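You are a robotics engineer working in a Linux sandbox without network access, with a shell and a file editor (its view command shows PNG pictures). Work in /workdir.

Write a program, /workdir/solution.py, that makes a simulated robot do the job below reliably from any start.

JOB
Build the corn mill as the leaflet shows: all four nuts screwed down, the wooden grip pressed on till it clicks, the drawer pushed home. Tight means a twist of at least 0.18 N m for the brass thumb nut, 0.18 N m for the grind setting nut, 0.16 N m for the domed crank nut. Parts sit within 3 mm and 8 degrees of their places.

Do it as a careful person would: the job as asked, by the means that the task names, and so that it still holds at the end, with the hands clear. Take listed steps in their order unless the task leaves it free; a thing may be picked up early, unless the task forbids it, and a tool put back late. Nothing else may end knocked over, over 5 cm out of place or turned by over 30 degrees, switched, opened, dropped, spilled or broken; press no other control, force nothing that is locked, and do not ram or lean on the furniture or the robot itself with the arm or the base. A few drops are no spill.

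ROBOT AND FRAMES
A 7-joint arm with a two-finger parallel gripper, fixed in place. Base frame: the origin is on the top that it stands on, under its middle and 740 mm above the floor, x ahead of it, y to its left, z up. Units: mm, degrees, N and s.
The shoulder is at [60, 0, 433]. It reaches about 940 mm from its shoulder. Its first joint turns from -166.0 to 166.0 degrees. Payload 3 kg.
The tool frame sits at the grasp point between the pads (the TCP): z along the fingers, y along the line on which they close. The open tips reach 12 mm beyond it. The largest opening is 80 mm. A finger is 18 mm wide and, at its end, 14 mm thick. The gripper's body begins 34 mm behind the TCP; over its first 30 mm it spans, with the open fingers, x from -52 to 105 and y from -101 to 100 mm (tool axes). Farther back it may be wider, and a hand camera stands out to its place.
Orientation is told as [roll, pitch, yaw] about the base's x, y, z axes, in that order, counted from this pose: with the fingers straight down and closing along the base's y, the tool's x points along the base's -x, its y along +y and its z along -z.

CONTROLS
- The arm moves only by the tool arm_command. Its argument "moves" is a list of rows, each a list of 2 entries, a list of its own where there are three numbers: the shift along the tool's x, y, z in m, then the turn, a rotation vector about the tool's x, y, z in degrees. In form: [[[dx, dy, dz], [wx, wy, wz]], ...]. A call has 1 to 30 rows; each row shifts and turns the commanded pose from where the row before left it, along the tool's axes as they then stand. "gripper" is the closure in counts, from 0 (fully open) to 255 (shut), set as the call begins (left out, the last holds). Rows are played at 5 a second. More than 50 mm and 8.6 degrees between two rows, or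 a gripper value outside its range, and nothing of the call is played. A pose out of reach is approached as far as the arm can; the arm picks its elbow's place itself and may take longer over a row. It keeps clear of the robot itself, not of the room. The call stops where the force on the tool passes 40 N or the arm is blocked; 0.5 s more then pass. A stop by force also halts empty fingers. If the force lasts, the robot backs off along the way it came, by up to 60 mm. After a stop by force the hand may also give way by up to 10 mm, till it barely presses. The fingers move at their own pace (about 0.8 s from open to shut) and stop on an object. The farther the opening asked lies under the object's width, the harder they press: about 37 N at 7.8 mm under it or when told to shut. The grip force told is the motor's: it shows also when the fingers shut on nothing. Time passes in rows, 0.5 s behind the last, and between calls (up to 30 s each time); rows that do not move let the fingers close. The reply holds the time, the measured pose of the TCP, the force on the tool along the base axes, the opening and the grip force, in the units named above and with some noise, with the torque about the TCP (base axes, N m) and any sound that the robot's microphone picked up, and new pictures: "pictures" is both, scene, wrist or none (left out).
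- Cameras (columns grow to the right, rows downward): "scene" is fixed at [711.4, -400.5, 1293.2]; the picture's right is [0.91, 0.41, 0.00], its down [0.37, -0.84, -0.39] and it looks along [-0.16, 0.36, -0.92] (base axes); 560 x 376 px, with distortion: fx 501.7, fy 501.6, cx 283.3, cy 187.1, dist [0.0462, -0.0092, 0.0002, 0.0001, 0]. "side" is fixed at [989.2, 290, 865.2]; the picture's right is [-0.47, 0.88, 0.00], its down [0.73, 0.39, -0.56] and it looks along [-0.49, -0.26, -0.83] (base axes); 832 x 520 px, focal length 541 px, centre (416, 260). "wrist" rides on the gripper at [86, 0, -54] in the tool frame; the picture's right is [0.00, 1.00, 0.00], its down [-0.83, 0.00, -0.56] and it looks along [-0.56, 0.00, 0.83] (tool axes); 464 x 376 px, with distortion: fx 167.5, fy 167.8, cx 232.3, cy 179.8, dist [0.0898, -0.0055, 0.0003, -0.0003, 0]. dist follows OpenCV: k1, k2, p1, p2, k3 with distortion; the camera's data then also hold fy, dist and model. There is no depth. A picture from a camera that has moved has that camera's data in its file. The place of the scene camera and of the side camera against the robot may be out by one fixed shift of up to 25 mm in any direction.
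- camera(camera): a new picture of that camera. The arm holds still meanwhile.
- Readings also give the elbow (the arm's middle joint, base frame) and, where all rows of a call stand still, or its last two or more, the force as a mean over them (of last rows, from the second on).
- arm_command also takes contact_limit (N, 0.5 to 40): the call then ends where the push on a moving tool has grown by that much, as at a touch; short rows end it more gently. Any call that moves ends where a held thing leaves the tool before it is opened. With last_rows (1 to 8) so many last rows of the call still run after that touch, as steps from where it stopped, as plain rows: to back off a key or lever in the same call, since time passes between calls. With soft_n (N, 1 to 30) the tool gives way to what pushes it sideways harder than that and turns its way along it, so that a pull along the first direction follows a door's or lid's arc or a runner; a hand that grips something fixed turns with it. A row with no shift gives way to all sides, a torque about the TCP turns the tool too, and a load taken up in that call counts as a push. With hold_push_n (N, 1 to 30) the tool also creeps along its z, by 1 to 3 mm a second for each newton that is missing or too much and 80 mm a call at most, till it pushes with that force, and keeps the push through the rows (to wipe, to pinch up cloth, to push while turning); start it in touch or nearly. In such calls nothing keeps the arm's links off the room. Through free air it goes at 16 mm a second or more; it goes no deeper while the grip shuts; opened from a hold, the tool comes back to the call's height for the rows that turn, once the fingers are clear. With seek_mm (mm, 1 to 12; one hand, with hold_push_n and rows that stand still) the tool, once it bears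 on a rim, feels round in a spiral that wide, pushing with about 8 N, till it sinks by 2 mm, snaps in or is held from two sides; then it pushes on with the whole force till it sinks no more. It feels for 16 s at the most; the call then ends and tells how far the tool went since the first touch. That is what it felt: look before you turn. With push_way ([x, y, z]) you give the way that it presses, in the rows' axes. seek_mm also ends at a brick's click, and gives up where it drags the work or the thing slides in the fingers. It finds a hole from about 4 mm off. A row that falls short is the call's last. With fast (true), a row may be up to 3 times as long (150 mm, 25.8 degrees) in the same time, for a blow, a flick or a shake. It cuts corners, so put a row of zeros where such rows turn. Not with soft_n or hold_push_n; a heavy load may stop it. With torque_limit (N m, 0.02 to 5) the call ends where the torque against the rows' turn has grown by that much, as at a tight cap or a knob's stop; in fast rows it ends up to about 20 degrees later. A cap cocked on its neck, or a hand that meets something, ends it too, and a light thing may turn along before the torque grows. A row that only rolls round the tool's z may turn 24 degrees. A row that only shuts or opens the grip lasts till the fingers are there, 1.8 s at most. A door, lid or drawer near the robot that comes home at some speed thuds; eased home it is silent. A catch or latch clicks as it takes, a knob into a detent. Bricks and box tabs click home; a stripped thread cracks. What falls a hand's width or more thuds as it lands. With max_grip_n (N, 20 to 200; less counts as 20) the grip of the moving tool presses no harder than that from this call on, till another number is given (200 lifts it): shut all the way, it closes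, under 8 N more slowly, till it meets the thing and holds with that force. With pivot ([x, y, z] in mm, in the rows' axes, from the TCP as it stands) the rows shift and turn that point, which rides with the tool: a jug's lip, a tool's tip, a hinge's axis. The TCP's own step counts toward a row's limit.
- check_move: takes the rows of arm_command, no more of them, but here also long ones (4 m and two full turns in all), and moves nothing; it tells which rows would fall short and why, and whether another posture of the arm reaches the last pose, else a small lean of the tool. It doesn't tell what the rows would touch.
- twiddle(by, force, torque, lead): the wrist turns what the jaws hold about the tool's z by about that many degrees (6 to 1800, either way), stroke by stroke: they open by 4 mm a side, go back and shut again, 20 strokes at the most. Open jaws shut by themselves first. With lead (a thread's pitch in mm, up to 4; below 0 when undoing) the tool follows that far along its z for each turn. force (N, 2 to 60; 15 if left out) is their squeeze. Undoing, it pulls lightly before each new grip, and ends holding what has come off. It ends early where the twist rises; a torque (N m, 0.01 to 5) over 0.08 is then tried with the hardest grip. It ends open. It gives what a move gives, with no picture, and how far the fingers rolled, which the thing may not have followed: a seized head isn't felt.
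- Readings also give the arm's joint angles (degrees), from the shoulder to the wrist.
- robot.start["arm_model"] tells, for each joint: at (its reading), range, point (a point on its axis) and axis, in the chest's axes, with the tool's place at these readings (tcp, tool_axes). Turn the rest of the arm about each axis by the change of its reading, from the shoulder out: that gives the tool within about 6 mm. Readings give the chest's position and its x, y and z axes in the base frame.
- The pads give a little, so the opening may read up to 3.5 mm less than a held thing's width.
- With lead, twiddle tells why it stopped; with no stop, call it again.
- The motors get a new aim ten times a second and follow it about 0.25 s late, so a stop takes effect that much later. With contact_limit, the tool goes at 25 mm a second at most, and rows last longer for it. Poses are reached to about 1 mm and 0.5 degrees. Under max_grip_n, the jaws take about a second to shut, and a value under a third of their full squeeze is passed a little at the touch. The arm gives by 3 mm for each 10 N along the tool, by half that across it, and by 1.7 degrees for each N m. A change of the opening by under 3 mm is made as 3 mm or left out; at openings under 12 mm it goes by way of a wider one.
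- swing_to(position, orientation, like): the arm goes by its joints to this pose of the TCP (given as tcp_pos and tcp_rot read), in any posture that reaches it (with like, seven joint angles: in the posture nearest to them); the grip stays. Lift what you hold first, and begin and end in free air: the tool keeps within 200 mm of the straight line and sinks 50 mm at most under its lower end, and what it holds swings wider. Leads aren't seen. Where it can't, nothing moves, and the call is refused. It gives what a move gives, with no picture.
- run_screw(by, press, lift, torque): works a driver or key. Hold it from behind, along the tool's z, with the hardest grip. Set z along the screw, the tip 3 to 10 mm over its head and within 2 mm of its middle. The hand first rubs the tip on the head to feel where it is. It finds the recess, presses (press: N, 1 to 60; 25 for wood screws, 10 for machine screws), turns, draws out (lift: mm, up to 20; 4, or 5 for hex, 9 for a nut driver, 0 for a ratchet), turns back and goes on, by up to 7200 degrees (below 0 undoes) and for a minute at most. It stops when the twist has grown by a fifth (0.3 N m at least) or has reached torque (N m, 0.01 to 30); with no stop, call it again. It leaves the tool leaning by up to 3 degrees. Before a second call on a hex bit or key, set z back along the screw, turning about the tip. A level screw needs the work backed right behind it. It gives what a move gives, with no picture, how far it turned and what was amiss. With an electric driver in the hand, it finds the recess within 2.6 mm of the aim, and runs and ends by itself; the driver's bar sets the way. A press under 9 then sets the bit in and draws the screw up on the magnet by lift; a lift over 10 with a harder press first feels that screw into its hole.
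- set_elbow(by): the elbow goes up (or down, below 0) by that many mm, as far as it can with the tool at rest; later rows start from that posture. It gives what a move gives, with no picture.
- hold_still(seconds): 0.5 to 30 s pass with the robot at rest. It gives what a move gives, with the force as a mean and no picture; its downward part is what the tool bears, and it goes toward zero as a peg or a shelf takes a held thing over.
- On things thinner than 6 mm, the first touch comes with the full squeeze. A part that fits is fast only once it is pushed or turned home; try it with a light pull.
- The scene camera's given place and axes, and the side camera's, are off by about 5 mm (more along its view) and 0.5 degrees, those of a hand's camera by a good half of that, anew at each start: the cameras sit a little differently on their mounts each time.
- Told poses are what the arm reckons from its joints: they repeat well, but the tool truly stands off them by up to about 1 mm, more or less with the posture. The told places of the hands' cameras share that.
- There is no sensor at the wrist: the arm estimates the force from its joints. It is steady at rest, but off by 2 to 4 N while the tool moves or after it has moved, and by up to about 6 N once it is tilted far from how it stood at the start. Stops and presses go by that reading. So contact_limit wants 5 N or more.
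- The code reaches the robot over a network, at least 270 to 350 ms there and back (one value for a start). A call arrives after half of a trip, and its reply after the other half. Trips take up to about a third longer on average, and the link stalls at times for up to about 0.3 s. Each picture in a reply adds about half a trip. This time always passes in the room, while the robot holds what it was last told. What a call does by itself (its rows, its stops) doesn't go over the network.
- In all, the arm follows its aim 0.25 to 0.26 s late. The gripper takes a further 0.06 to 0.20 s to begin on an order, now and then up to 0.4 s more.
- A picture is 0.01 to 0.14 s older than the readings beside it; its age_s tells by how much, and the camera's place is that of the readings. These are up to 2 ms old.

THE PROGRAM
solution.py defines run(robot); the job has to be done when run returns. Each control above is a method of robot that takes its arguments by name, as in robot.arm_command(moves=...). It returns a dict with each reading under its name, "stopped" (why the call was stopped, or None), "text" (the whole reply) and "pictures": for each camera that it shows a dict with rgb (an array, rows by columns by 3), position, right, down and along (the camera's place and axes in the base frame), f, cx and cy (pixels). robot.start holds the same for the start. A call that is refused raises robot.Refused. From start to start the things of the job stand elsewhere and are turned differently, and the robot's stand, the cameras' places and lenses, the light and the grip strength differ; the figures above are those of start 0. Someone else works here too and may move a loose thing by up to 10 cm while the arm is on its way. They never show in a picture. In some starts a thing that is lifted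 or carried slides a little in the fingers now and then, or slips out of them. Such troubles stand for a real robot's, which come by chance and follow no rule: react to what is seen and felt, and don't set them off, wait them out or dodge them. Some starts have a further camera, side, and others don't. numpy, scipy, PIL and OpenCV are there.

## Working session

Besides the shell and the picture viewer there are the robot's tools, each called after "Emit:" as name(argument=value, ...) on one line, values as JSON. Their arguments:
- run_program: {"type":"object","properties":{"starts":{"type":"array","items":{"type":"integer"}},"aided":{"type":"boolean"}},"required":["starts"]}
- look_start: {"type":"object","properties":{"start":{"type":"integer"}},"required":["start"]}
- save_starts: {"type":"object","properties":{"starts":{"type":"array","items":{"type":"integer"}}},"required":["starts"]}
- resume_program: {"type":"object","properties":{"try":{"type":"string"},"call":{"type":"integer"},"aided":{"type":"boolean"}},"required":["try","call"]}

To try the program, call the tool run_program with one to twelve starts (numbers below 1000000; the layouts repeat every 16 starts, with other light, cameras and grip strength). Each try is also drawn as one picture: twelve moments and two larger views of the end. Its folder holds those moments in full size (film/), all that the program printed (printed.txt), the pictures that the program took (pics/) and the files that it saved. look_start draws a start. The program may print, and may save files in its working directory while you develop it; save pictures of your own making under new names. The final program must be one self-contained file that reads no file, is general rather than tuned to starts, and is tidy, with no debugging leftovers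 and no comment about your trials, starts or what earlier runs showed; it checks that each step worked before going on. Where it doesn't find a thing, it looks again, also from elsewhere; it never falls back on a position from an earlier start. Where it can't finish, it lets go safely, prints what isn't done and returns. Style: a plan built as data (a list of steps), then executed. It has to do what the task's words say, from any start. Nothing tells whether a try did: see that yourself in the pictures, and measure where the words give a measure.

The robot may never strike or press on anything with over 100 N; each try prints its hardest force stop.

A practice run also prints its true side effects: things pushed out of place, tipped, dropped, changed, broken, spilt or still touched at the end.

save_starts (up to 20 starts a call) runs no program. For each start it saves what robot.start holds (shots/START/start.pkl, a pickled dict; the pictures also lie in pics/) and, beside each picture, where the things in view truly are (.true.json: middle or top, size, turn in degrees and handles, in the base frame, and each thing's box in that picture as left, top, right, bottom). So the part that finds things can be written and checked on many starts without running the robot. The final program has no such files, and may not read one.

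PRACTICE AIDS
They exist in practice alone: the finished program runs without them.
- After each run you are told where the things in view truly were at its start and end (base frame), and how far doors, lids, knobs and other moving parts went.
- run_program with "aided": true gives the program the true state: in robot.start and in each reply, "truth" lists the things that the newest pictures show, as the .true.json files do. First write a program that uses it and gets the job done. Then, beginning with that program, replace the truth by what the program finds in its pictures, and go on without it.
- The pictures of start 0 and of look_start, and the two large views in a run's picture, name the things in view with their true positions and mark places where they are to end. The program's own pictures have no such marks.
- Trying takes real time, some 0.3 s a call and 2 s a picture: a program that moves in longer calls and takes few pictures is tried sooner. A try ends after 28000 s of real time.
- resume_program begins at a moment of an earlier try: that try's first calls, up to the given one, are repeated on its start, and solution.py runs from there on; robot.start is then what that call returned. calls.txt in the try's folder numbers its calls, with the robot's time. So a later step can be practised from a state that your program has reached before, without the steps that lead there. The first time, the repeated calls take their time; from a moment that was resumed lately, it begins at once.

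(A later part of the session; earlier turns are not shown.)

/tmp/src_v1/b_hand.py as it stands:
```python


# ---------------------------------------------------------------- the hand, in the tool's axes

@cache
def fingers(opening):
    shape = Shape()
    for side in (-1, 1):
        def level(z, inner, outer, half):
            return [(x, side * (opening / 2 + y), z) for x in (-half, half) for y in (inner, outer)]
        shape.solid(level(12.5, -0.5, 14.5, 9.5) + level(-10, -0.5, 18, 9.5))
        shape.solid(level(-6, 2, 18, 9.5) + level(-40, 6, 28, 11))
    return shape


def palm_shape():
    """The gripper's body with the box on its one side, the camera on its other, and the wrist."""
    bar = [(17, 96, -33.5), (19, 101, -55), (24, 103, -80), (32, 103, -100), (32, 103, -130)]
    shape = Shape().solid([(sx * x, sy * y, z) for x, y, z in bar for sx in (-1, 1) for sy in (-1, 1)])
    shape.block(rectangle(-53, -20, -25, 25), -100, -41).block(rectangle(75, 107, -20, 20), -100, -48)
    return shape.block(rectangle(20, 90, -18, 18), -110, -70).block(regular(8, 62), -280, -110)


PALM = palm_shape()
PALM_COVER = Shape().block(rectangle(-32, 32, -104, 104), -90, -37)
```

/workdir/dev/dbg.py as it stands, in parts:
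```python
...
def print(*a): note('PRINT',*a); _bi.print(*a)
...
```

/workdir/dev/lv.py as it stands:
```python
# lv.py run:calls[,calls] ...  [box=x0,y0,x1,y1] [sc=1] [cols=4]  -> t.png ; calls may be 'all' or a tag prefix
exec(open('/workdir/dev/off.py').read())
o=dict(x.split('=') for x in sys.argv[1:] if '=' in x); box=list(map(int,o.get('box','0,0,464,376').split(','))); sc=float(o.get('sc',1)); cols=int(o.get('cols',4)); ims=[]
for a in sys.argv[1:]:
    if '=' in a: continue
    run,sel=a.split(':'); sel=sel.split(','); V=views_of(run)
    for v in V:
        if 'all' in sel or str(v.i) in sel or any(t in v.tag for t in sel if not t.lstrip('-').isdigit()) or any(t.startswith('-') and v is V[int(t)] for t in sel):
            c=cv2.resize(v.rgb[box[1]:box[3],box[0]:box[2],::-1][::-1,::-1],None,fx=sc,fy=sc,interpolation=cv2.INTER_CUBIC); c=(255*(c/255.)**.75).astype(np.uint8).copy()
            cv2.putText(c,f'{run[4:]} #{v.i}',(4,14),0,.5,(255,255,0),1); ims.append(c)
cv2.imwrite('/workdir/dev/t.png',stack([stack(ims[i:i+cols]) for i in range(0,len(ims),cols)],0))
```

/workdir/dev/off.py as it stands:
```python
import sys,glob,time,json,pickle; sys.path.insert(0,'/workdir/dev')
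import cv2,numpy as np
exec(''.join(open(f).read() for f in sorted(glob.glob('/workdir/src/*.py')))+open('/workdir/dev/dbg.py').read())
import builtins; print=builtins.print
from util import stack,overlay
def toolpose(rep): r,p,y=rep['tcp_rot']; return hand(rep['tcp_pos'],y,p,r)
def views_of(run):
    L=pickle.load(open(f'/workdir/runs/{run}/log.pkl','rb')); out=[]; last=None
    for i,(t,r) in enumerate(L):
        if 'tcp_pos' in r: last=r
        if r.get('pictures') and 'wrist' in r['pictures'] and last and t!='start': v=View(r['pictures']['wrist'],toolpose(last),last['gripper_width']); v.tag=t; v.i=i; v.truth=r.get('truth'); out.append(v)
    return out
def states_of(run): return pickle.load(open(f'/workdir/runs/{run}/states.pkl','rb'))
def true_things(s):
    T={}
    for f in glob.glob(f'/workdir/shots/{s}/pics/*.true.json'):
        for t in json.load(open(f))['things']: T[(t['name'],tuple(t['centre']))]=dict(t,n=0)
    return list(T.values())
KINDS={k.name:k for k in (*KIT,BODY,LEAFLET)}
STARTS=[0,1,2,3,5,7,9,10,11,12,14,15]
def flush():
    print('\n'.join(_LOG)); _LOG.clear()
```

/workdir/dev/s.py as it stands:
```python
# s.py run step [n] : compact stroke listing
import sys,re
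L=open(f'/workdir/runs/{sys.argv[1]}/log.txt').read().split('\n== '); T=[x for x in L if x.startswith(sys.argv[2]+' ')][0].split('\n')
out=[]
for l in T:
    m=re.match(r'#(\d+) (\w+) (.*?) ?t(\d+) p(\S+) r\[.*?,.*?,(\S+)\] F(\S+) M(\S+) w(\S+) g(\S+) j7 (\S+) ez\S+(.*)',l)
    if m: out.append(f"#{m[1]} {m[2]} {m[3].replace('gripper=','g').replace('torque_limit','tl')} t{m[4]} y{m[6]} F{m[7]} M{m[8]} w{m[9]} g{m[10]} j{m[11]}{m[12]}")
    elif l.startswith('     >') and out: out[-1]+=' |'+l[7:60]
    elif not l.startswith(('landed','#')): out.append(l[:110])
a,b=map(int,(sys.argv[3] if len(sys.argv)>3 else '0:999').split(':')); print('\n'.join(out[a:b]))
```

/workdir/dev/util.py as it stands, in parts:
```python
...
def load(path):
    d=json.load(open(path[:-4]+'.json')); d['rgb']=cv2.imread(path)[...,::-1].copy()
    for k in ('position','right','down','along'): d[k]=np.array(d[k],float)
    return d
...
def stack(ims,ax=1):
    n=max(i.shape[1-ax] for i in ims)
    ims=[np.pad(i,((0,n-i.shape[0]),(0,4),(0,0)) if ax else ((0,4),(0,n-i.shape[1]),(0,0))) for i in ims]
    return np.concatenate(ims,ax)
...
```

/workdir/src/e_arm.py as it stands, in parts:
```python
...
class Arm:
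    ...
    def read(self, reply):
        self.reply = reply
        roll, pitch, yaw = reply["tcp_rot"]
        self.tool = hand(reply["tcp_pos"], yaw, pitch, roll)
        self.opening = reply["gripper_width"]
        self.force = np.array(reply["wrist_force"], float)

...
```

```bash
cd /workdir && cat runs/017_start23/printed.txt | cut -c1-400 | tail -40; python3 dev/s.py 017_start23 18; python3 dev/s.py 017_start23 17
```

```text
18 press the grip on cpu54
#513 arm12 g255 t1115 y92.1 F[-0.9,0.4,-0.6] M0.2 w0.0 g34.1 j-144 N z179 y-145 C y-88 t0
#514 arm30 contact_limit=30 t1122 y92.0 F[-2.6,0.4,11.6] M0.06 w0.0 g33.8 j-147 N z178 y-145 C y-88 t0 |heard: snap
#515 arm9 contact_limit=30 t1124 y92.5 F[-8.0,4.0,30.9] M0.14 w0.0 g34.3 j-148 N z178 y-145 C y-88 t0
pressed [-0.0,-0.6,0.5,0.2,-0.1,-0.3]
#516 arm3  t1126 y92.5 F[0.5,-0.6,-1.3] M-0.02 w0.0 g34.4 j-146 N z178 y-145 C y-88 t0
#517 arm5 g0 t1127 y92.5 F[-0.2,-0.5,0.2] M0.18 w79.8 g0.1 j-153 N z178 y-145 C y-88 t0
sight mill 0.75 [-1.3,-0.3,0.0,0.0,0.0,-0.1] TRUE[-0.5,-1.6,0.0] y1
seat wooden grip 1.0 [0.52,0.39,0.32,0.28] [0.2,0.0,1.0,-0.0,0.3,0.0] TRUE[0.4,-1.2,0.5]
#519 arm3  t1129 y92.5 F[-0.9,-0.7,-1.1] M0.23 w79.8 g0.1 j-151 N z178 y-145 C y-88 t0

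17 set the grip on the crank's pin cpu51 |every row is in reach
hold 84 8 [244.0,-31.0,36.0,31.0,0.0,0.0] 0.0
#496 arm21 g0 t1087 y-0.2 F[-0.6,-1.4,0.9] M0.14 w79.8 g0.0 j-112
sight wooden grip 0.48 0.37 [-1.5,-1.4,0.0,0.0,0.0,0.0] TRUE[2.1,0.1,0.0]
#498 arm3 g128 t1089 y-0.3 F[0.4,-0.2,0.2] M0.24 w39.8 g0.2 j-117
sight wooden grip 0.51 0.34 [0.0,-0.5,0.0,0.0,0.0,0.0] TRUE[2.1,0.6,0.0]
#500 arm10 contact_limit=8 t1092 y0.2 F[0.2,-0.6,-0.8] M0.22 w39.8 g0.1 j-111
#501 arm1 g255 t1094 y0.2 F[0.2,-0.5,-0.4] M0.22 w27.2 g43.8 j-111
held 27.2 [-0.2,0.0,0.5,-0.1,-0.0,-0.2]
#503 arm9  t1097 y0.2 F[-0.2,0.8,-1.4] M0.11 w27.2 g44.3 j-104 |every row is in reach
bring 3 0.0 [592.0,-25.0,207.0,58.0,0.0,0.0]
#505 arm15  t1101 y32.3 F[0.1,-0.4,-0.5] M0.16 w27.2 g43.9 j-87
sight mill 0.68 [0.5,0.2,0.0,0.0,0.0,-0.0] TRUE[0.6,-1.4,0.0] y1
in hand 0.69 [-0.7,-0.4,1.1,-0.1,-2.7,-0.0] TRUE[1.6,0.3,0.5] TRUE[1.9,1.0,-0.6]
#507 arm2  t1103 y32.8 F[0.0,-1.2,-0.9] M0.2 w27.2 g43.9 j-88
#508 arm13 contact_limit=6 t1106 y32.7 F[-1.4,-2.7,-0.3] M0.17 w27.2 g43.9 j-89
lower [0.0,105.2,180.0] yaw -149.7 lean 0.2 TRUE[1.2,-0.3,-0.0] tilt3
#509 arm1 g128 t1108 y32.7 F[-0.3,-0.7,0.2] M0.27 w40.3 g0.0 j-89
#510 arm3  t1109 y32.7 F[-0.3,0.1,-1.4] M0.11 w40.3 g0.1 j-87
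#511 arm5 g0 t1111 y32.6 F[1.2,0.6,-0.8] M0.12 w80.1 g0.0 j-95
sight mill 0.65 [0.2,0.1,0.0,0.0,0.0,-0.0] TRUE[0.8,-1.3,0.0] y1
seat wooden grip -0.0 [0.48,0.32,0.24,0.22] [0.0,-0.2,-0.0,0.2,0.0,-0.0] TRUE[0.5,-0.9,-1.0]
```

```bash
cd /workdir && grep -h "heard" runs/01*/log.txt | sort | uniq -c; for s in 0 1 2 3 4 10 12 21 22 23 24 27; do echo "=== $s"; grep -E "^(== |in hand)" runs/017_start$s/log.txt | awk '/^==/{n=$2} /^in hand/{print n, $0}' | sed 's/in hand //' | cut -c1-120 | awk '{ if (match($0,/TRUE\[[^]]*\]/)) { s=substr($0,RSTART+5,RLENGTH-6); split(s,a,","); if (a[1]*a[1]+a[2]*a[2]+a[3]*a[3]>7) print } }'; done
```

```text
      2      > heard: snap
      4      > heard: thud
=== 0
=== 1
1 0.59 [0.2,0.0,-1.1,0.0,0.1,0.0] TRUE[0.0,-0.2,-2.8] y-0 tilt1 TRUE[0.2,-0.1,-1.7] y-0 tilt1
=== 2
6 0.64 [-0.0,-0.9,-0.4,-0.0,0.2,0.3] TRUE[1.9,0.4,-2.7] y1 tilt1 TRUE[1.3,-0.3,-2.2] y0 tilt1
=== 3
=== 4
=== 10
4 0.47 [-0.0,-0.3,1.5,1.0,-1.8,-0.2] TRUE[-0.8,-0.8,-7.4] y-0 tilt180 TRUE[-0.7,-0.5,-8.9] y-0 tilt180
4 0.51 [1.1,-0.1,-1.7,0.3,-2.5,0.2] TRUE[-0.7,-0.6,-13.1] y-0 tilt178 TRUE[-1.8,-0.4,-11.4] y-0 tilt178
4 0.52 [0.1,-0.3,-1.2,0.2,-2.3,-0.2] TRUE[-1.3,-0.6,-12.5] y0 tilt180 TRUE[-1.4,-0.3,-11.3] y0 tilt180
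=== 12
=== 21
=== 22
=== 23
13 0.47 [-0.8,0.5,-0.2,-0.4,1.4,-0.4] TRUE[0.6,0.6,-6.5] y-0 tilt4 TRUE[0.2,-0.2,-6.2] y0 tilt4
=== 24
1 0.4 [0.5,-1.3,1.1,-1.7,-0.3,0.2] TRUE[0.2,0.9,-8.4] y0 tilt5 TRUE[0.7,-0.4,-9.5] y0 tilt5
1 0.4 [0.2,-1.3,0.4,-0.3,0.2,-0.0] TRUE[-0.1,1.2,-6.0] y0 tilt3 TRUE[0.2,-0.1,-6.4] y0 tilt3
=== 27
4 0.53 [-1.2,0.3,-2.0,0.1,1.4,0.1] TRUE[-0.1,0.7,-6.1] y0 TRUE[0.1,-0.5,-4.1] y0
4 0.43 [-0.5,0.2,-0.7,-0.9,-0.5,0.4] TRUE[0.1,0.4,-12.8] y0 TRUE[0.1,-0.1,-12.1] y-0
```

```bash
cd /workdir && python3 dev/lv.py "017_start0:-1,-2,-3" "017_start3:-1,-2" "017_start10:-1,-2" "017_start27:-1" cols=4 && python3 - <<'E'
import pickle
L=pickle.load(open('/workdir/runs/017_start0/log.pkl','rb'))
r=[r for t,r in L if r.get('truth')][-1]
for t in r['truth']: print(t)
E
```

```text
{'name': 'corn mill body', 'centre': [528.0, -86.0, 96.0], 'size': [200.0, 160.0, 192.0], 'yaw': -165.0, 'tilt': 0, 'foot_top_z': [0.0, 193.0]}
{'name': 'meal drawer', 'centre': [525.0, -70.0, 35.0], 'size': [100.0, 144.0, 46.0], 'yaw': -165.0, 'tilt': 0, 'foot_top_z': [12.0, 58.0]}
{'name': 'burr spring', 'centre': [530.0, -90.0, 88.0], 'size': [18.0, 18.0, 16.0], 'yaw': -157.0, 'tilt': 0, 'foot_top_z': [80.0, 96.0]}
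{'name': 'ring burr', 'centre': [529.0, -91.0, 92.0], 'size': [52.0, 60.0, 24.0], 'yaw': 134.0, 'tilt': 0, 'foot_top_z': [80.0, 104.0]}
{'name': 'cone burr', 'centre': [529.0, -90.0, 123.0], 'size': [35.0, 33.0, 54.0], 'yaw': -161.0, 'tilt': 0, 'foot_top_z': [96.0, 150.0]}
{'name': 'mill hopper', 'centre': [718.0, -14.0, 29.0], 'size': [192.0, 92.0, 42.0], 'yaw': 173.0, 'tilt': 0, 'foot_top_z': [8.0, 50.0]}
{'name': 'mill crank', 'centre': [254.0, 51.0, 32.0], 'size': [129.0, 26.0, 28.0], 'yaw': -176.0, 'tilt': 0, 'foot_top_z': [18.0, 46.0]}
{'name': 'brass thumb nut', 'centre': [262.0, -13.0, 16.0], 'size': [26.0, 26.0, 16.0], 'yaw': -176.0, 'tilt': 0, 'foot_top_z': [8.0, 24.0]}
{'name': 'brass thumb nut', 'centre': [193.0, -19.0, 16.0], 'size': [26.0, 26.0, 16.0], 'yaw': -176.0, 'tilt': 0, 'foot_top_z': [8.0, 24.0]}
{'name': 'grind setting nut', 'centre': [271.0, -118.0, 16.0], 'size': [42.0, 42.0, 15.0], 'yaw': -176.0, 'tilt': 0, 'foot_top_z': [8.0, 23.0]}
{'name': 'domed crank nut', 'centre': [713.0, -15.0, 19.0], 'size': [24.0, 24.0, 22.0], 'yaw': -177.0, 'tilt': 0, 'foot_top_z': [8.0, 31.0]}
{'name': 'wooden crank grip', 'centre': [201.0, -123.0, 27.0], 'size': [28.0, 28.0, 38.0], 'yaw': -176.0, 'tilt': 0, 'foot_top_z': [8.0, 47.0]}
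{'name': 'mill hopper board', 'centre': [784.0, -26.0, 7.0], 'size': [250.0, 270.0, 14.0], 'yaw': -177.0, 'tilt': 0, 'foot_top_z': [0.0, 14.0]}
{'name': 'corn mill leaflet', 'centre': [580.0, -315.0, 133.0], 'size': [420.0, 193.0, 265.0], 'yaw': 180.0, 'tilt': 0, 'foot_top_z': [0.0, 265.0]}
```

View /workdir/dev/t.png

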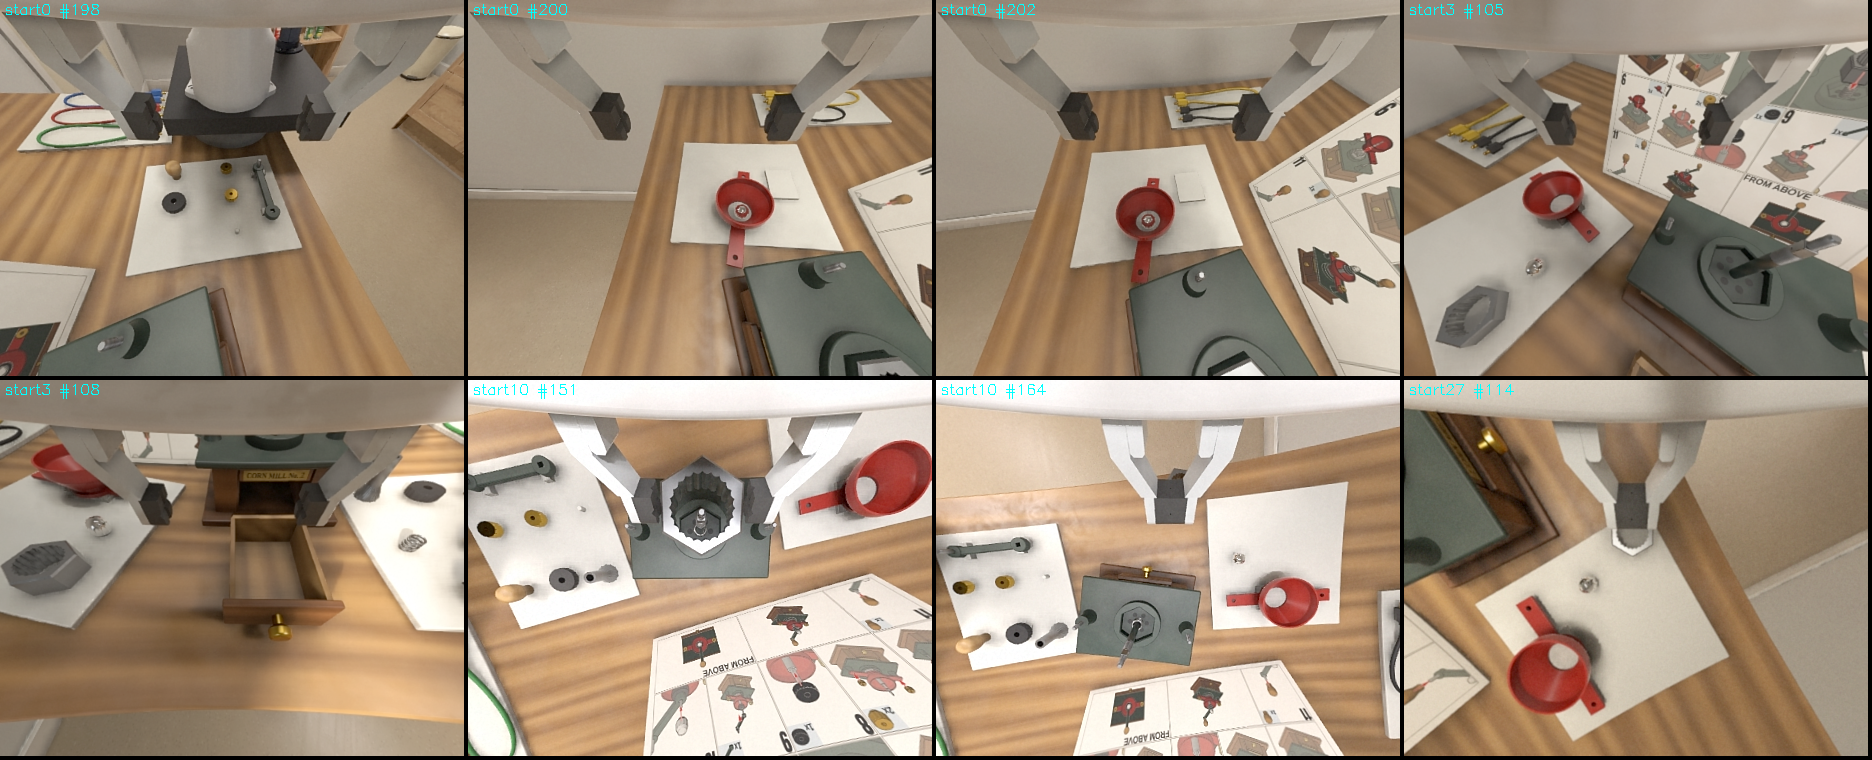

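```bash
cd /workdir && python3 dev/s.py 017_start1 6 | cut -c1-170 | tail -22; echo; for s in 1 2 4 12 21 22 23 24; do grep -E "^seat" runs/017_start$s/log.txt | cut -c6-; done | sort | awk '{print}' | sed 's/\] \[.*\] TRUE/] TRUE/' | cut -c1-90 | column -c 200
```

```text
sight hopper 0.67 0.54 [-1.5,-1.1,0.0,0.0,0.0,0.2] TRUE[-0.2,0.8,0.0] y-0
#103 arm3 g204 t235 y90.1 F[-1.3,1.4,-0.4] M-0.03 w15.7 g0.1 j-117
sight hopper 0.66 0.52 [0.1,-0.1,0.0,0.0,0.0,-0.1] TRUE[-0.3,0.9,0.0] y-0
#105 arm9 contact_limit=8 t239 y90.5 F[-0.5,0.6,-0.2] M0.08 w15.7 g0.1 j-117
#106 arm1 g255 t240 y90.6 F[-1.0,1.3,-0.4] M0.12 w4.2 g30.9 j-117
held 4.2 [0.0,0.1,0.3,0.1,-0.2,-0.3]
#108 arm9  t244 y90.5 F[-0.7,1.4,-3.1] M-0.12 w4.2 g30.9 j-120 |every row is in reach
bring 4 14.0 [511.0,-11.0,161.0,113.0,-0.0,0.0]
#110 arm12  t247 y101.5 F[-1.5,1.9,-2.8] M-0.03 w4.2 g31.3 j-154
sight mill 0.64 [0.5,0.3,0.0,0.0,0.0,0.0] TRUE[0.3,-0.8,0.0] y-0
in hand 0.45 [-1.0,-1.6,0.6,-1.4,0.0,-1.9] TRUE[-0.8,0.1,-2.1] y-1 tilt1 TRUE[-0.1,1.9,-2.6] y1 tilt1
#112 arm2  t249 y103.0 F[-0.6,0.5,-2.6] M0.04 w4.2 g30.9 j-156
#113 arm30 contact_limit=6 t256 y102.9 F[-1.3,0.7,-2.7] M-0.02 w4.2 g30.9 j-159
#114 arm11 contact_limit=6 t259 y103.0 F[-1.8,1.5,-0.1] M0.0 w4.2 g30.9 j-160 |stopped in row 11: the force on the tool changed by a
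lower [0.2,0.6,124.8] yaw 179.7 lean 0.6 TRUE[0.4,0.8,-2.8] y1 tilt2
#115 arm3 hold_push_n=7 seek_mm=3 push_way=[0.02,-0.0,1.0] t263 y103.4 F[-2.1,0.4,0.5] M-0.12 w4.2 g30.6 j-165 |the tool went since the first touch: [-2.9,-0.4,-8.0] |sto
seek [0.7,-0.1,117.4] yaw -179.9 lean 3.9 TRUE[-1.0,0.2,-9.4] y1 tilt6
#116 arm1 g204 t264 y103.3 F[-2.0,1.7,1.5] M-0.03 w16.1 g0.1 j-164
#117 arm3  t266 y103.3 F[-0.5,1.3,-0.9] M-0.1 w16.1 g0.0 j-161
#118 arm7 g0 t268 y103.3 F[-0.2,1.2,-0.2] M-0.01 w80.1 g0.0 j-156
sight mill 0.44 [0.2,-0.1,0.0,0.0,0.0,-0.0] TRUE[0.5,-0.8,0.0] y-0
seat hopper -0.3 [0.25,0.31,0.35,0.24] [0.0,0.1,-0.3,-0.9,0.5,-0.2] TRUE[-3.5,4.1,-8.0] y1 tilt13
bash: column: command not found
```

```bash
cd /workdir && python3 - <<'E'
exec(open('/workdir/dev/off.py').read())
ims=[]
for run in ('017_start23','017_start4'):
    V=views_of(run)
    for tag in ('put the spring','put the ring','put the cone','set the first','set the grind','set the domed','set the grip'):
        v=[v for v in V if v.tag.startswith(tag)][1]
        c=cv2.resize(v.rgb[70:230,152:312,::-1][::-1,::-1],None,fx=1.7,fy=1.7,interpolation=cv2.INTER_CUBIC); ims.append((255*(c/255.)**.75).astype(np.uint8))
cv2.imwrite('/workdir/dev/t.png',stack([stack(ims[i:i+7]) for i in range(0,len(ims),7)],0))
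E
```

```text
(no output)
```

View /workdir/dev/t.png

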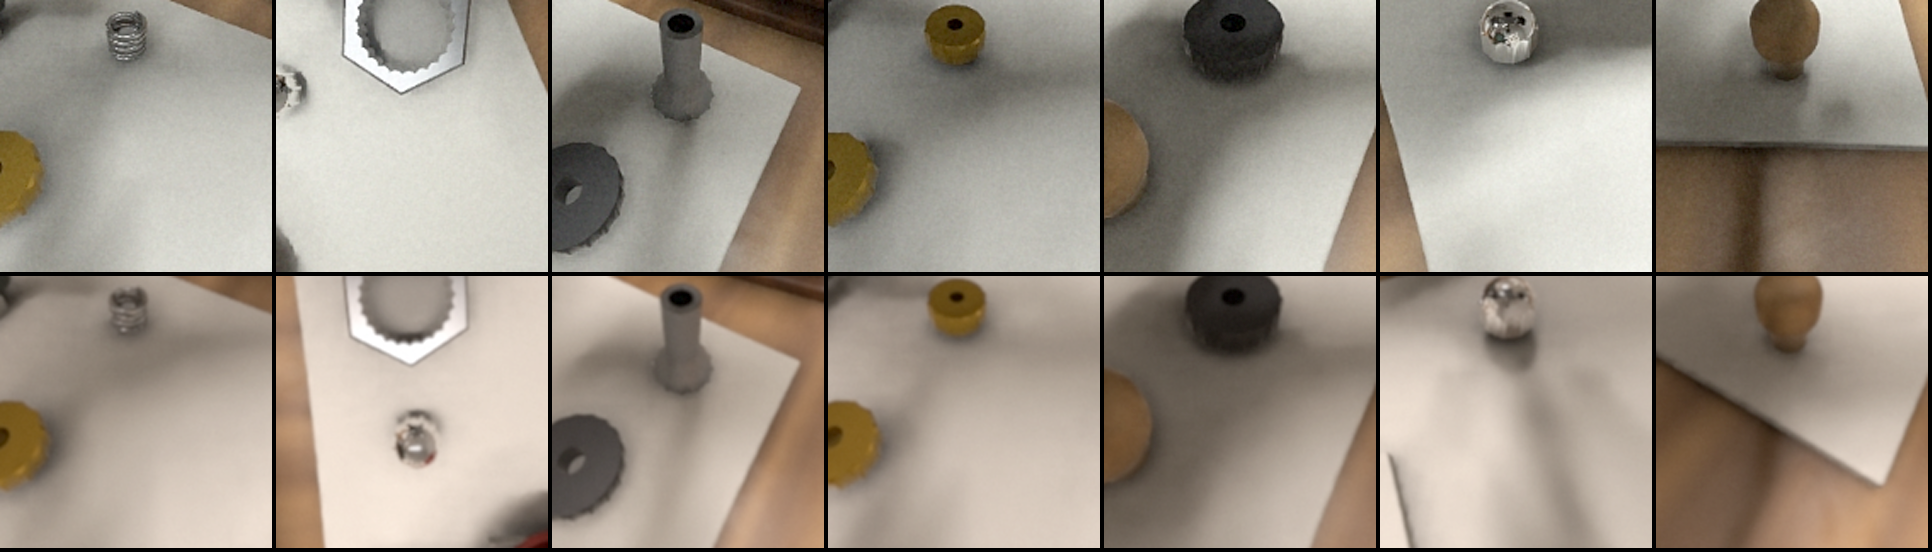

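```bash
cd /workdir && python3 - <<'E'
exec(open('/workdir/dev/off.py').read())
ims=[]
for run in ('017_start1','017_start23','017_start4','017_start2'):
    V=views_of(run)
    vs=[v for v in V if v.tag.startswith('put the hopper')][3:5]
    for v in vs:
        c=v.rgb[:,:,::-1][::-1,::-1]; ims.append((255*(c/255.)**.75).astype(np.uint8))
cv2.imwrite('/workdir/dev/t.png',stack([stack(ims[i::2]) for i in range(2)],0))
E
for s in 1 2 4 12 21 22 23 24; do grep -E "^seat" runs/017_start$s/log.txt | cut -c6-; done | sort | sed 's/\] \[.*\] TRUE/] T/; s/ burr//; s/ nut//' | cut -c1-70 | paste - - ; for s in 1 2 4 12 21 22 23 24; do python3 dev/s.py 017_start$s 6 | grep -E "^(in hand|lower|seek)" | cut -c1-120; done
```

```text
cone -0.4 [0.64,0.55,0.42,0.45] T[0.3,-0.6,0.0]	cone -0.7 [0.51,0.38,0.35,0.38] T[-1.4,-2.1,0.0]
cone -0.7 [0.74,0.63,0.56,0.46] T[1.3,1.1,0.0]	cone -0.7 [0.76,0.66,0.47,0.45] T[0.4,1.9,0.0]
cone -0.9 [0.47,0.44,0.32,0.4] T[-0.7,-0.4,0.0]	cone -1.2 [0.59,0.5,0.4,0.45] T[-0.5,0.2,0.0]
cone 0.2 [0.39,0.35,0.34,0.35] T[0.9,0.2,0.0]	cone 1.5 [0.47,0.45,0.38,0.41] T[-0.1,-1.2,0.0]
crank -0.8 [0.6,0.58,0.43,0.4] T[0.0,-1.3,0.0] y-0	crank -1.0 [0.43,0.43,0.37,0.23] T[1.0,-0.3,0.0] y0
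crank -1.1 [0.4,0.42,0.41,0.34] T[0.6,-1.4,-6.0] y0 tilt3	crank -1.3 [0.56,0.46,0.43,0.3] T[-0.4,-2.1,-16.0] y1 tilt8
domed -1.0 [0.48,0.4,0.27,0.17] T[-0.0,0.9,0.0]	domed 0.8 [0.76,0.47,0.47,0.44] T[0.5,-0.6,0.0]
domed 0.8 [0.76,0.49,0.44,0.4] T[0.4,-1.8,0.0]	domed 1.5 [0.47,0.4,0.29,0.28] T[0.1,0.3,0.0]
drawer -0.1 [0.67,0.65,0.3,0.34] T[-0.3,0.7,0.0] y-0	drawer -0.1 [0.69,0.61,0.42,0.32] T[-0.0,0.4,0.0] y0
drawer -0.1 [0.75,0.78,0.48,0.41] T[1.1,1.2,0.0] y0	drawer -0.2 [0.78,0.77,0.4,0.35] T[1.1,0.8,0.0] y-0
drawer 0.0 [0.81,0.69,0.44,0.39] T[2.1,0.5,0.0] y0	drawer 0.5 [0.7,0.59,0.48,0.33] T[-0.5,0.9,0.0] y-0
drawer 0.8 [0.53,0.38,0.49,0.31] T[-1.1,0.3,0.0] y0	drawer 1.5 [0.52,0.52,0.31,0.35] T[0.3,1.8,0.0] y-0
grind -0.0 [0.58,0.39,0.41,0.5] T[0.8,-1.4,-0.3]	grind -0.2 [0.46,0.32,0.34,0.39] T[-0.1,1.0,-0.3]
grind -0.2 [0.49,0.37,0.18,0.31] T[0.1,0.1,0.0]	grind -0.2 [0.57,0.4,0.28,0.36] T[0.9,0.6,0.0]
grind -0.3 [0.5,0.32,0.19,0.24] T[0.7,0.4,0.0]	grind 0.1 [0.6,0.41,0.29,0.37] T[0.4,-0.4,0.0]
hopper -0.2 [0.68,0.47,0.28,0.2] T[-1.5,0.5,0.0] y-0	hopper -0.3 [0.25,0.31,0.35,0.24] T[-3.5,4.1,-8.0] y1 tilt13
hopper -0.3 [0.51,0.54,0.19,0.21] T[-0.9,-1.8,0.0] y0	hopper 0.5 [0.54,0.53,0.17,0.17] T[0.7,-0.1,0.0] y-0
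hopper 0.6 [0.34,0.29,0.34,0.3] T[-2.1,-8.7,-12.0] y-1 tilt19	hopper 0.7 [0.66,0.66,0.25,0.29] T[0.9,0.6,0.0] y0
hopper 0.8 [0.72,0.72,0.44,0.24] T[1.7,0.6,0.0] y-0	hopper 1.0 [0.61,0.61,0.23,0.26] T[1.2,0.4,0.0] y-1
ring -0.4 [0.64,0.41,0.39,0.36] T[-0.5,-2.7,0.0] y-1	ring -0.5 [0.52,0.32,0.32,0.25] T[0.1,-0.6,0.0] y-0
ring -0.5 [0.66,0.66,0.34,0.3] T[0.5,-0.0,0.0] y1	ring -0.5 [0.69,0.73,0.34,0.23] T[0.3,-0.7,0.0] y0
ring -0.5 [0.8,0.83,0.37,0.23] T[-0.8,0.3,0.0] y0	ring -0.6 [0.63,0.63,0.28,0.17] T[0.2,0.6,0.0] y-1
ring -0.7 [0.7,0.36,0.34,0.22] T[0.1,-0.6,0.0] y-0	ring -0.8 [0.68,0.54,0.37,0.2] T[0.0,-1.3,0.0] y0
spring -0.5 [0.72,0.64,0.38,0.48] T[-0.9,0.6,0.0]	spring -0.8 [0.76,0.7,0.35,0.53] T[0.4,-0.3,0.0]
spring -1.2 [0.48,0.37,0.2,0.28] T[0.2,0.4,0.0]	spring -1.6 [0.47,0.49,0.31,0.38] T[0.3,-0.0,0.0]
spring -1.8 [0.65,0.54,0.19,0.46] T[-1.1,-1.1,0.0]	spring 2.2 [0.71,0.75,0.41,0.4] T[-0.5,0.6,0.0]
spring 2.7 [0.76,0.72,0.46,0.42] T[0.0,-0.7,0.0]	spring 4.0 [0.61,0.75,0.4,0.48] T[-0.0,0.2,0.0]
thumb -0.3 [0.74,0.44,0.41,0.46] T[-0.2,2.1,0.0]	thumb -0.4 [0.67,0.39,0.28,0.26] T[-1.9,-1.7,-0.0]
thumb -0.5 [0.53,0.27,0.2,0.29] T[-0.5,0.2,0.0]	thumb -0.5 [0.57,0.42,0.29,0.27] T[-0.5,-0.4,0.0]
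thumb -0.6 [0.53,0.41,0.33,0.33] T[-2.6,-2.4,-0.0]	thumb -0.6 [0.65,0.48,0.42,0.38] T[-1.5,-1.7,-0.0]
thumb -0.6 [0.76,0.5,0.41,0.49] T[-0.2,0.7,0.0]	thumb -0.6 [0.81,0.64,0.39,0.46] T[1.9,-0.6,1.0]
thumb -0.7 [0.52,0.41,0.29,0.36] T[-1.4,-0.4,0.0]	thumb -0.7 [0.73,0.46,0.3,0.3] T[-0.1,-0.5,0.0]
thumb -0.7 [0.78,0.42,0.3,0.4] T[-0.0,-0.9,0.0]	thumb -0.8 [0.66,0.52,0.42,0.35] T[-0.3,-0.8,0.0]
thumb -0.8 [0.76,0.56,0.43,0.47] T[-0.6,-0.5,0.0]	thumb -0.8 [0.89,0.44,0.41,0.5] T[0.6,-1.4,0.0]
thumb -0.8 [0.92,0.42,0.37,0.5] T[0.3,-1.1,0.0]	thumb -0.9 [0.59,0.39,0.35,0.34] T[1.4,0.1,0.0]
thumb -0.9 [0.59,0.46,0.33,0.24] T[-1.6,-0.9,0.0]	thumb -0.9 [0.65,0.33,0.3,0.32] T[-0.7,-0.2,0.0]
thumb -0.9 [0.66,0.46,0.44,0.32] T[-0.1,-0.9,0.0]	thumb -1.0 [0.6,0.35,0.29,0.29] T[-0.7,-0.8,0.0]
thumb -1.0 [0.73,0.52,0.46,0.47] T[0.2,-0.2,0.0]	thumb -1.1 [0.71,0.47,0.37,0.3] T[-0.7,0.7,0.0]
thumb -1.1 [0.9,0.49,0.43,0.52] T[1.5,-1.2,0.0]	thumb -1.2 [0.69,0.47,0.4,0.43] T[0.3,0.1,0.0]
thumb 0.3 [0.8,0.46,0.3,0.33] T[-0.1,0.9,1.0]	wooden grip -0.0 [0.48,0.32,0.24,0.22] T[0.5,-0.9,-1.0]
wooden grip -1.0 [0.65,0.23,0.19,0.16] T[1.9,-0.7,-1.0]	wooden grip 1.0 [0.52,0.39,0.32,0.28] T[0.4,-1.2,0.5]
wooden grip 1.1 [0.44,0.22,0.24,0.17] T[0.7,-1.3,0.5]	
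in hand 0.45 [-1.0,-1.6,0.6,-1.4,0.0,-1.9] TRUE[-0.8,0.1,-2.1] y-1 tilt1 TRUE[-0.1,1.9,-2.6] y1 tilt1
lower [0.2,0.6,124.8] yaw 179.7 lean 0.6 TRUE[0.4,0.8,-2.8] y1 tilt2
seek [0.7,-0.1,117.4] yaw -179.9 lean 3.9 TRUE[-1.0,0.2,-9.4] y1 tilt6
in hand 0.64 [-0.0,-0.9,-0.4,-0.0,0.2,0.3] TRUE[1.9,0.4,-2.7] y1 tilt1 TRUE[1.3,-0.3,-2.2] y0 tilt1
lower [-0.2,0.7,118.0] yaw -0.4 lean 0.1 TRUE[2.1,-0.2,-1.0] y1 tilt1
in hand 0.69 [1.0,-0.3,-0.5,-0.8,-0.2,-1.0] TRUE[-0.6,0.3,-1.9] y-1 TRUE[0.4,0.1,-1.4] y-0
lower [-0.5,-0.1,118.4] yaw -0.0 lean 0.0 TRUE[-0.2,1.0,-1.4] y-0 tilt1
in hand 0.84 [1.2,-0.4,-0.2,-0.5,-0.2,-0.2] TRUE[0.1,1.6,-1.6] y0 tilt1 TRUE[0.9,0.6,-1.4] y0 tilt1
lower [-0.0,-0.2,118.0] yaw -0.1 lean 0.2 TRUE[1.3,0.1,-1.0] y0
in hand 0.49 [-1.3,-1.3,0.6,-1.0,0.4,-0.9] TRUE[-1.5,-0.1,-0.6] y-1 TRUE[-0.3,1.3,-1.1] y-1
lower [-0.6,-0.4,127.0] yaw -179.8 lean 0.3 TRUE[0.3,0.7,-1.0] y-0 tilt1
seek [-0.0,1.5,116.4] yaw 179.7 lean 1.3 TRUE[-0.2,1.6,-2.4] y-1 tilt1
in hand 0.72 [-0.7,0.8,0.9,0.3,-0.1,0.6] TRUE[-1.0,0.8,0.6] y0 TRUE[-0.2,0.1,-0.3] y-0
lower [-0.4,0.8,117.9] yaw 179.8 lean 0.2 TRUE[-1.1,-0.6,-1.9] y0 tilt1
in hand 0.52 [0.1,0.1,0.1,0.0,-1.0,-0.1] TRUE[-0.8,-0.9,-0.7] y-1 TRUE[-0.7,-0.8,-0.8] y-1
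lower [0.1,0.6,123.0] yaw 0.1 lean 0.5 TRUE[-0.2,-1.0,-4.0] y-1 tilt2
seek [-0.9,0.3,115.7] yaw 0.1 lean 5.8 TRUE[-3.2,-1.3,-11.7] y-1 tilt7
in hand 0.58 [-0.2,0.8,0.1,0.6,-0.8,0.4] TRUE[0.2,1.6,-1.7] y1 tilt1 TRUE[0.4,0.8,-1.9] y0 tilt1
lower [-0.8,0.5,117.8] yaw 179.7 lean 0.3 TRUE[0.5,0.3,-1.8] y-0 tilt1
```

View /workdir/dev/t.png

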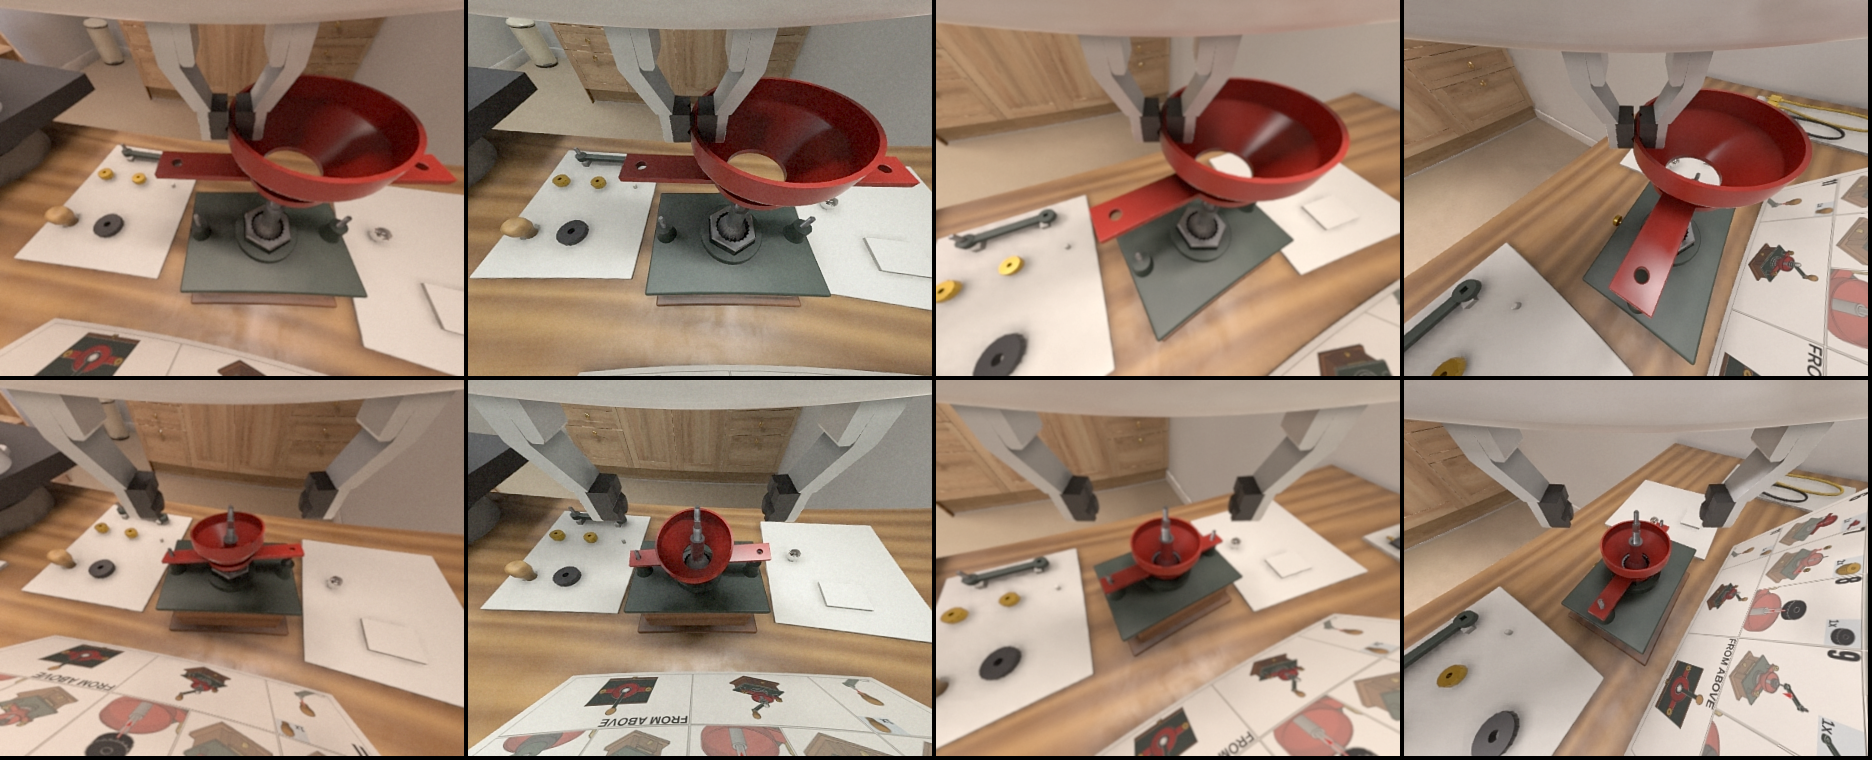

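```bash
cd /workdir && cat dev/util.py | head -70; cat dev/t10.py
```

```text
import cv2,numpy as np,json,pickle
def load(path):
    d=json.load(open(path[:-4]+'.json')); d['rgb']=cv2.imread(path)[...,::-1].copy()
    for k in ('position','right','down','along'): d[k]=np.array(d[k],float)
    return d
def proj(pic,P):
    Q=(P-pic['position'])@np.array([pic['right'],pic['down'],pic['along']]).T
    x,y=Q[...,0]/Q[...,2],Q[...,1]/Q[...,2]
    k1,k2,p1,p2,k3=pic.get('dist',[0]*5); r2=x*x+y*y; g=1+r2*(k1+r2*(k2+r2*k3))
    return np.stack([pic['f']*(x*g+2*p1*x*y+p2*(r2+2*x*x))+pic['cx'],pic.get('fy',pic['f'])*(y*g+p1*(r2+2*y*y)+2*p2*x*y)+pic['cy']],-1)
def frame(x,y,yaw,z=0):
    c,s=np.cos(np.radians(yaw)),np.sin(np.radians(yaw)); T=np.eye(4); T[:2,:2]=[[c,-s],[s,c]]; T[:3,3]=x,y,z; return T
def rect(pic,T,ax,val,ur,vr,sc=4,gamma=.6,grid=10,pj=None):
    """plane ax=val in frame T; u,v the remaining axes; v up"""
    u=np.arange(ur[0],ur[1],1/sc); v=np.arange(vr[1],vr[0],-1/sc); U,V=np.meshgrid(u,v)
    c=[U,V]; c.insert(ax,U*0+val); P=np.stack(c,-1)@T[:3,:3].T+T[:3,3]
    uv=(proj(pic,P) if pj is None else pj(P.reshape(-1,3)).reshape(*U.shape,2)).astype(np.float32)
    im=cv2.remap(pic['rgb'][...,::-1],uv[...,0],uv[...,1],cv2.INTER_CUBIC)
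    im=(255*(im/255.)**gamma).astype(np.uint8).copy()
    for a in range(int(np.ceil(ur[0]/grid))*grid,int(ur[1]),grid):
        X=int(round((a-ur[0])*sc)); cv2.putText(im,str(a),(X-10,12),0,.35,(0,255,255),1)
        for b in range(int(np.ceil(vr[0]/grid))*grid,int(vr[1])+1,grid):
            Y=int(round((vr[1]-b)*sc)); cv2.circle(im,(X,Y),1,(255,255,0),-1)
    for b in range(int(np.ceil(vr[0]/grid))*grid,int(vr[1]),grid):
        cv2.putText(im,str(b),(1,int(round((vr[1]-b)*sc))+4),0,.35,(0,255,255),1)
    return im
def stack(ims,ax=1):
    n=max(i.shape[1-ax] for i in ims)
    ims=[np.pad(i,((0,n-i.shape[0]),(0,4),(0,0)) if ax else ((0,4),(0,n-i.shape[1]),(0,0))) for i in ims]
    return np.concatenate(ims,ax)
exec(open('/workdir/src/a_core.py').read()); exec(open('/workdir/src/b_hand.py').read())
def toolpose(rep): 
    r,p,y=rep['tcp_rot']; return pose(*rep['tcp_pos'],y,p,r)@DOWN
def logviews(run,tags=None,upto=999):
    L=pickle.load(open(f'/workdir/runs/{run}/log.pkl','rb')); out=[]; last=None
    for i,e in enumerate(L[:upto]):
        t,r=e[:2]
        if 'tcp_pos' in r: last=r
        if r.get('pictures') and 'wrist' in r['pictures'] and (tags is None or t in tags):
            v=View(r['pictures']['wrist'],toolpose(last),last['gripper_width']); v.i=i; v.tag=t; out.append(v)
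    return out
def overlay(v,items,box=None,sc=4,gamma=.7,pad=12):
    pts=[v.outline(s,T,*o)[2] if len(s.points) else np.zeros((0,2)) for s,T,*o in items]; al=np.vstack(pts)
    if box is None:
        if not len(al): return np.zeros((20,20,3),np.uint8)
        box=[max(0,int(al[:,0].min())-pad),max(0,int(al[:,1].min())-pad),int(al[:,0].max())+pad,int(al[:,1].max())+pad]
    x0,y0,x1,y1=box
    c=cv2.resize(v.rgb[y0:y1,x0:x1,::-1],None,fx=sc,fy=sc,interpolation=cv2.INTER_CUBIC)
    c=(255*(c/255.)**gamma).astype(np.uint8).copy()
    for p in al: cv2.circle(c,(int((p[0]-x0+.5)*sc*16-8),int((p[1]-y0+.5)*sc*16-8)),14,(255,0,255),-1,cv2.LINE_AA,4)
    return c
def bundle(views,build,params,free,T,mount,reaches,fitT=(0,1,2,5),fitM=range(6),intool=False,verbose=True):
    """joint fit of dims, place, mount. T in world (or tool)"""
    params=dict(params); fitT=list(fitT); fitM=list(fitM)
    for reach in reaches:
        sh=build(params); shs=[build({**params,k:params[k]+1e-3}) for k in free]
        J=[];r=[];W=[]
        for v in views:
            v.correct(mount); Tw=v.tool@T if intool else T
            idx,pts,pix,nrm=v.outline(sh,Tw)
            if not len(idx): continue
            off,w=v.find_edges(pix,nrm,reach); eye=apply(inverse(Tw),v.camera[:3,3]); cols=[]
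            M=inverse(v.camera)@Tw
            for s in shs:
                e=s.edges(eye)[0]
                cols.append(((v.pixels(apply(M,e[idx]))-pix)*nrm).sum(1)/1e-3 if len(e)==len(sh.edges(eye)[0]) else 0*off)
            for k in fitT: cols.append(((v.pixels(apply(M@twist(np.eye(6)[k]*1e-3),pts))-pix)*nrm).sum(1)/1e-3)
            for k in fitM: cols.append(((v.pixels(apply(twist(-np.eye(6)[k]*1e-3)@M,pts))-pix)*nrm).sum(1)/1e-3)
            J.append(np.array(cols).T); r.append(off); W.append(w)
        J,r,W=np.vstack(J),np.hstack(r),np.hstack(W); d=np.zeros(J.shape[1])
exec(open('/workdir/dev/off.py').read())
import itertools
name=sys.argv[1]; TN=TRUE[name][0]
items=[]
for run in ['016_start7','016_start15','016_start9','016_start5','016_start4','013_start15','013_start0','013_start1','013_start2']:
    st=states_of(run); m=st[sorted(st)[1]][1]['mount']
    for v in views_of(run):
        for t in v.truth or []:
            if t['name']==TN and not t['tilt']:
                P=pose(*t['centre'][:2],t['foot_top_z'][0]); v.correct(m); d=np.linalg.norm(v.camera[:3,3]-P[:3,3]); px=v.project(P[None,:3,3])
                if d<230 and v.inside(px,40).all(): items.append((run,v,P,d))
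print(len(items))
pickle.dump([(r,v.i,P,d) for r,v,P,d in items],open('/tmp/items.pkl','wb'))
def ev(sh,show=False):
    S=[];E=[];ims=[]
    for run,v,P,d in items:
        p,s,_=fit([v],sh,P,(1.5,1.5,0,0,0,0),(2.5,2,1.5,1.5)); S.append(s); E.append(np.linalg.norm((p-P)[:2,3]))
        if show:
            c=v.project(apply(P,[[0,0,11]]))[0]; h=int(4200/d); x0,y0=int(c[0])-h,int(c[1])-h; sc=100/h
            im=cv2.resize(cv2.copyMakeBorder(v.rgb[...,::-1],99,99,99,99,0)[y0+99:y0+99+2*h,x0+99:x0+99+2*h],(200,200),interpolation=cv2.INTER_CUBIC).copy()
            for q in v.outline(sh,p)[2]: cv2.circle(im,tuple(np.round((q-(x0,y0)+.5)*sc-.5).astype(int)),1,(0,255,0),-1)
            im=im[::-1,::-1].copy(); cv2.putText(im,f'{s:.2f} {E[-1]:.1f}',(2,12),0,.45,(255,255,0),1); ims.append(im)
    if show: cv2.imwrite('/workdir/dev/t.png',stack([stack(ims[i:i+10]) for i in range(0,min(len(ims),40),10)],0))
    return np.mean(S).round(3),np.mean(E).round(2)

def rob(sh):
    E=[];S=[]
    for run,v,P,d in items:
        if v.opening<20: continue
        for dx,dy in ((2,0),(-2,0),(0,2),(0,-2)):
            p,s,_=fit([v],sh,P@pose(dx,dy),(5,5,0,0,0,0),(6,4,3,2,1.5,1.5)); E.append(np.linalg.norm((p-P)[:2,3])); S.append(s)
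    return np.mean(S).round(3),np.mean(E).round(2),np.percentile(E,90).round(2)
if name=='domed nut':
    print('old',rob(DOMED_NUT.shape)); res=[]
    for r,z0,b,zc in itertools.product((11.2,11.8),(1,2.5),(10.4,11,11.6),(12,13.3,14.5)):
        sh=Shape(1.5).lathe([(r,z0),(r,12)],rims=(0,)).ball(b,zc); res.append((rob(sh),r,z0,b,zc,sh))
    res.sort(key=lambda x:x[0][1]+x[0][2]/2)
    for r in res[:8]: print(*r[0],r[1:5])
    ev(res[0][5],True)
```

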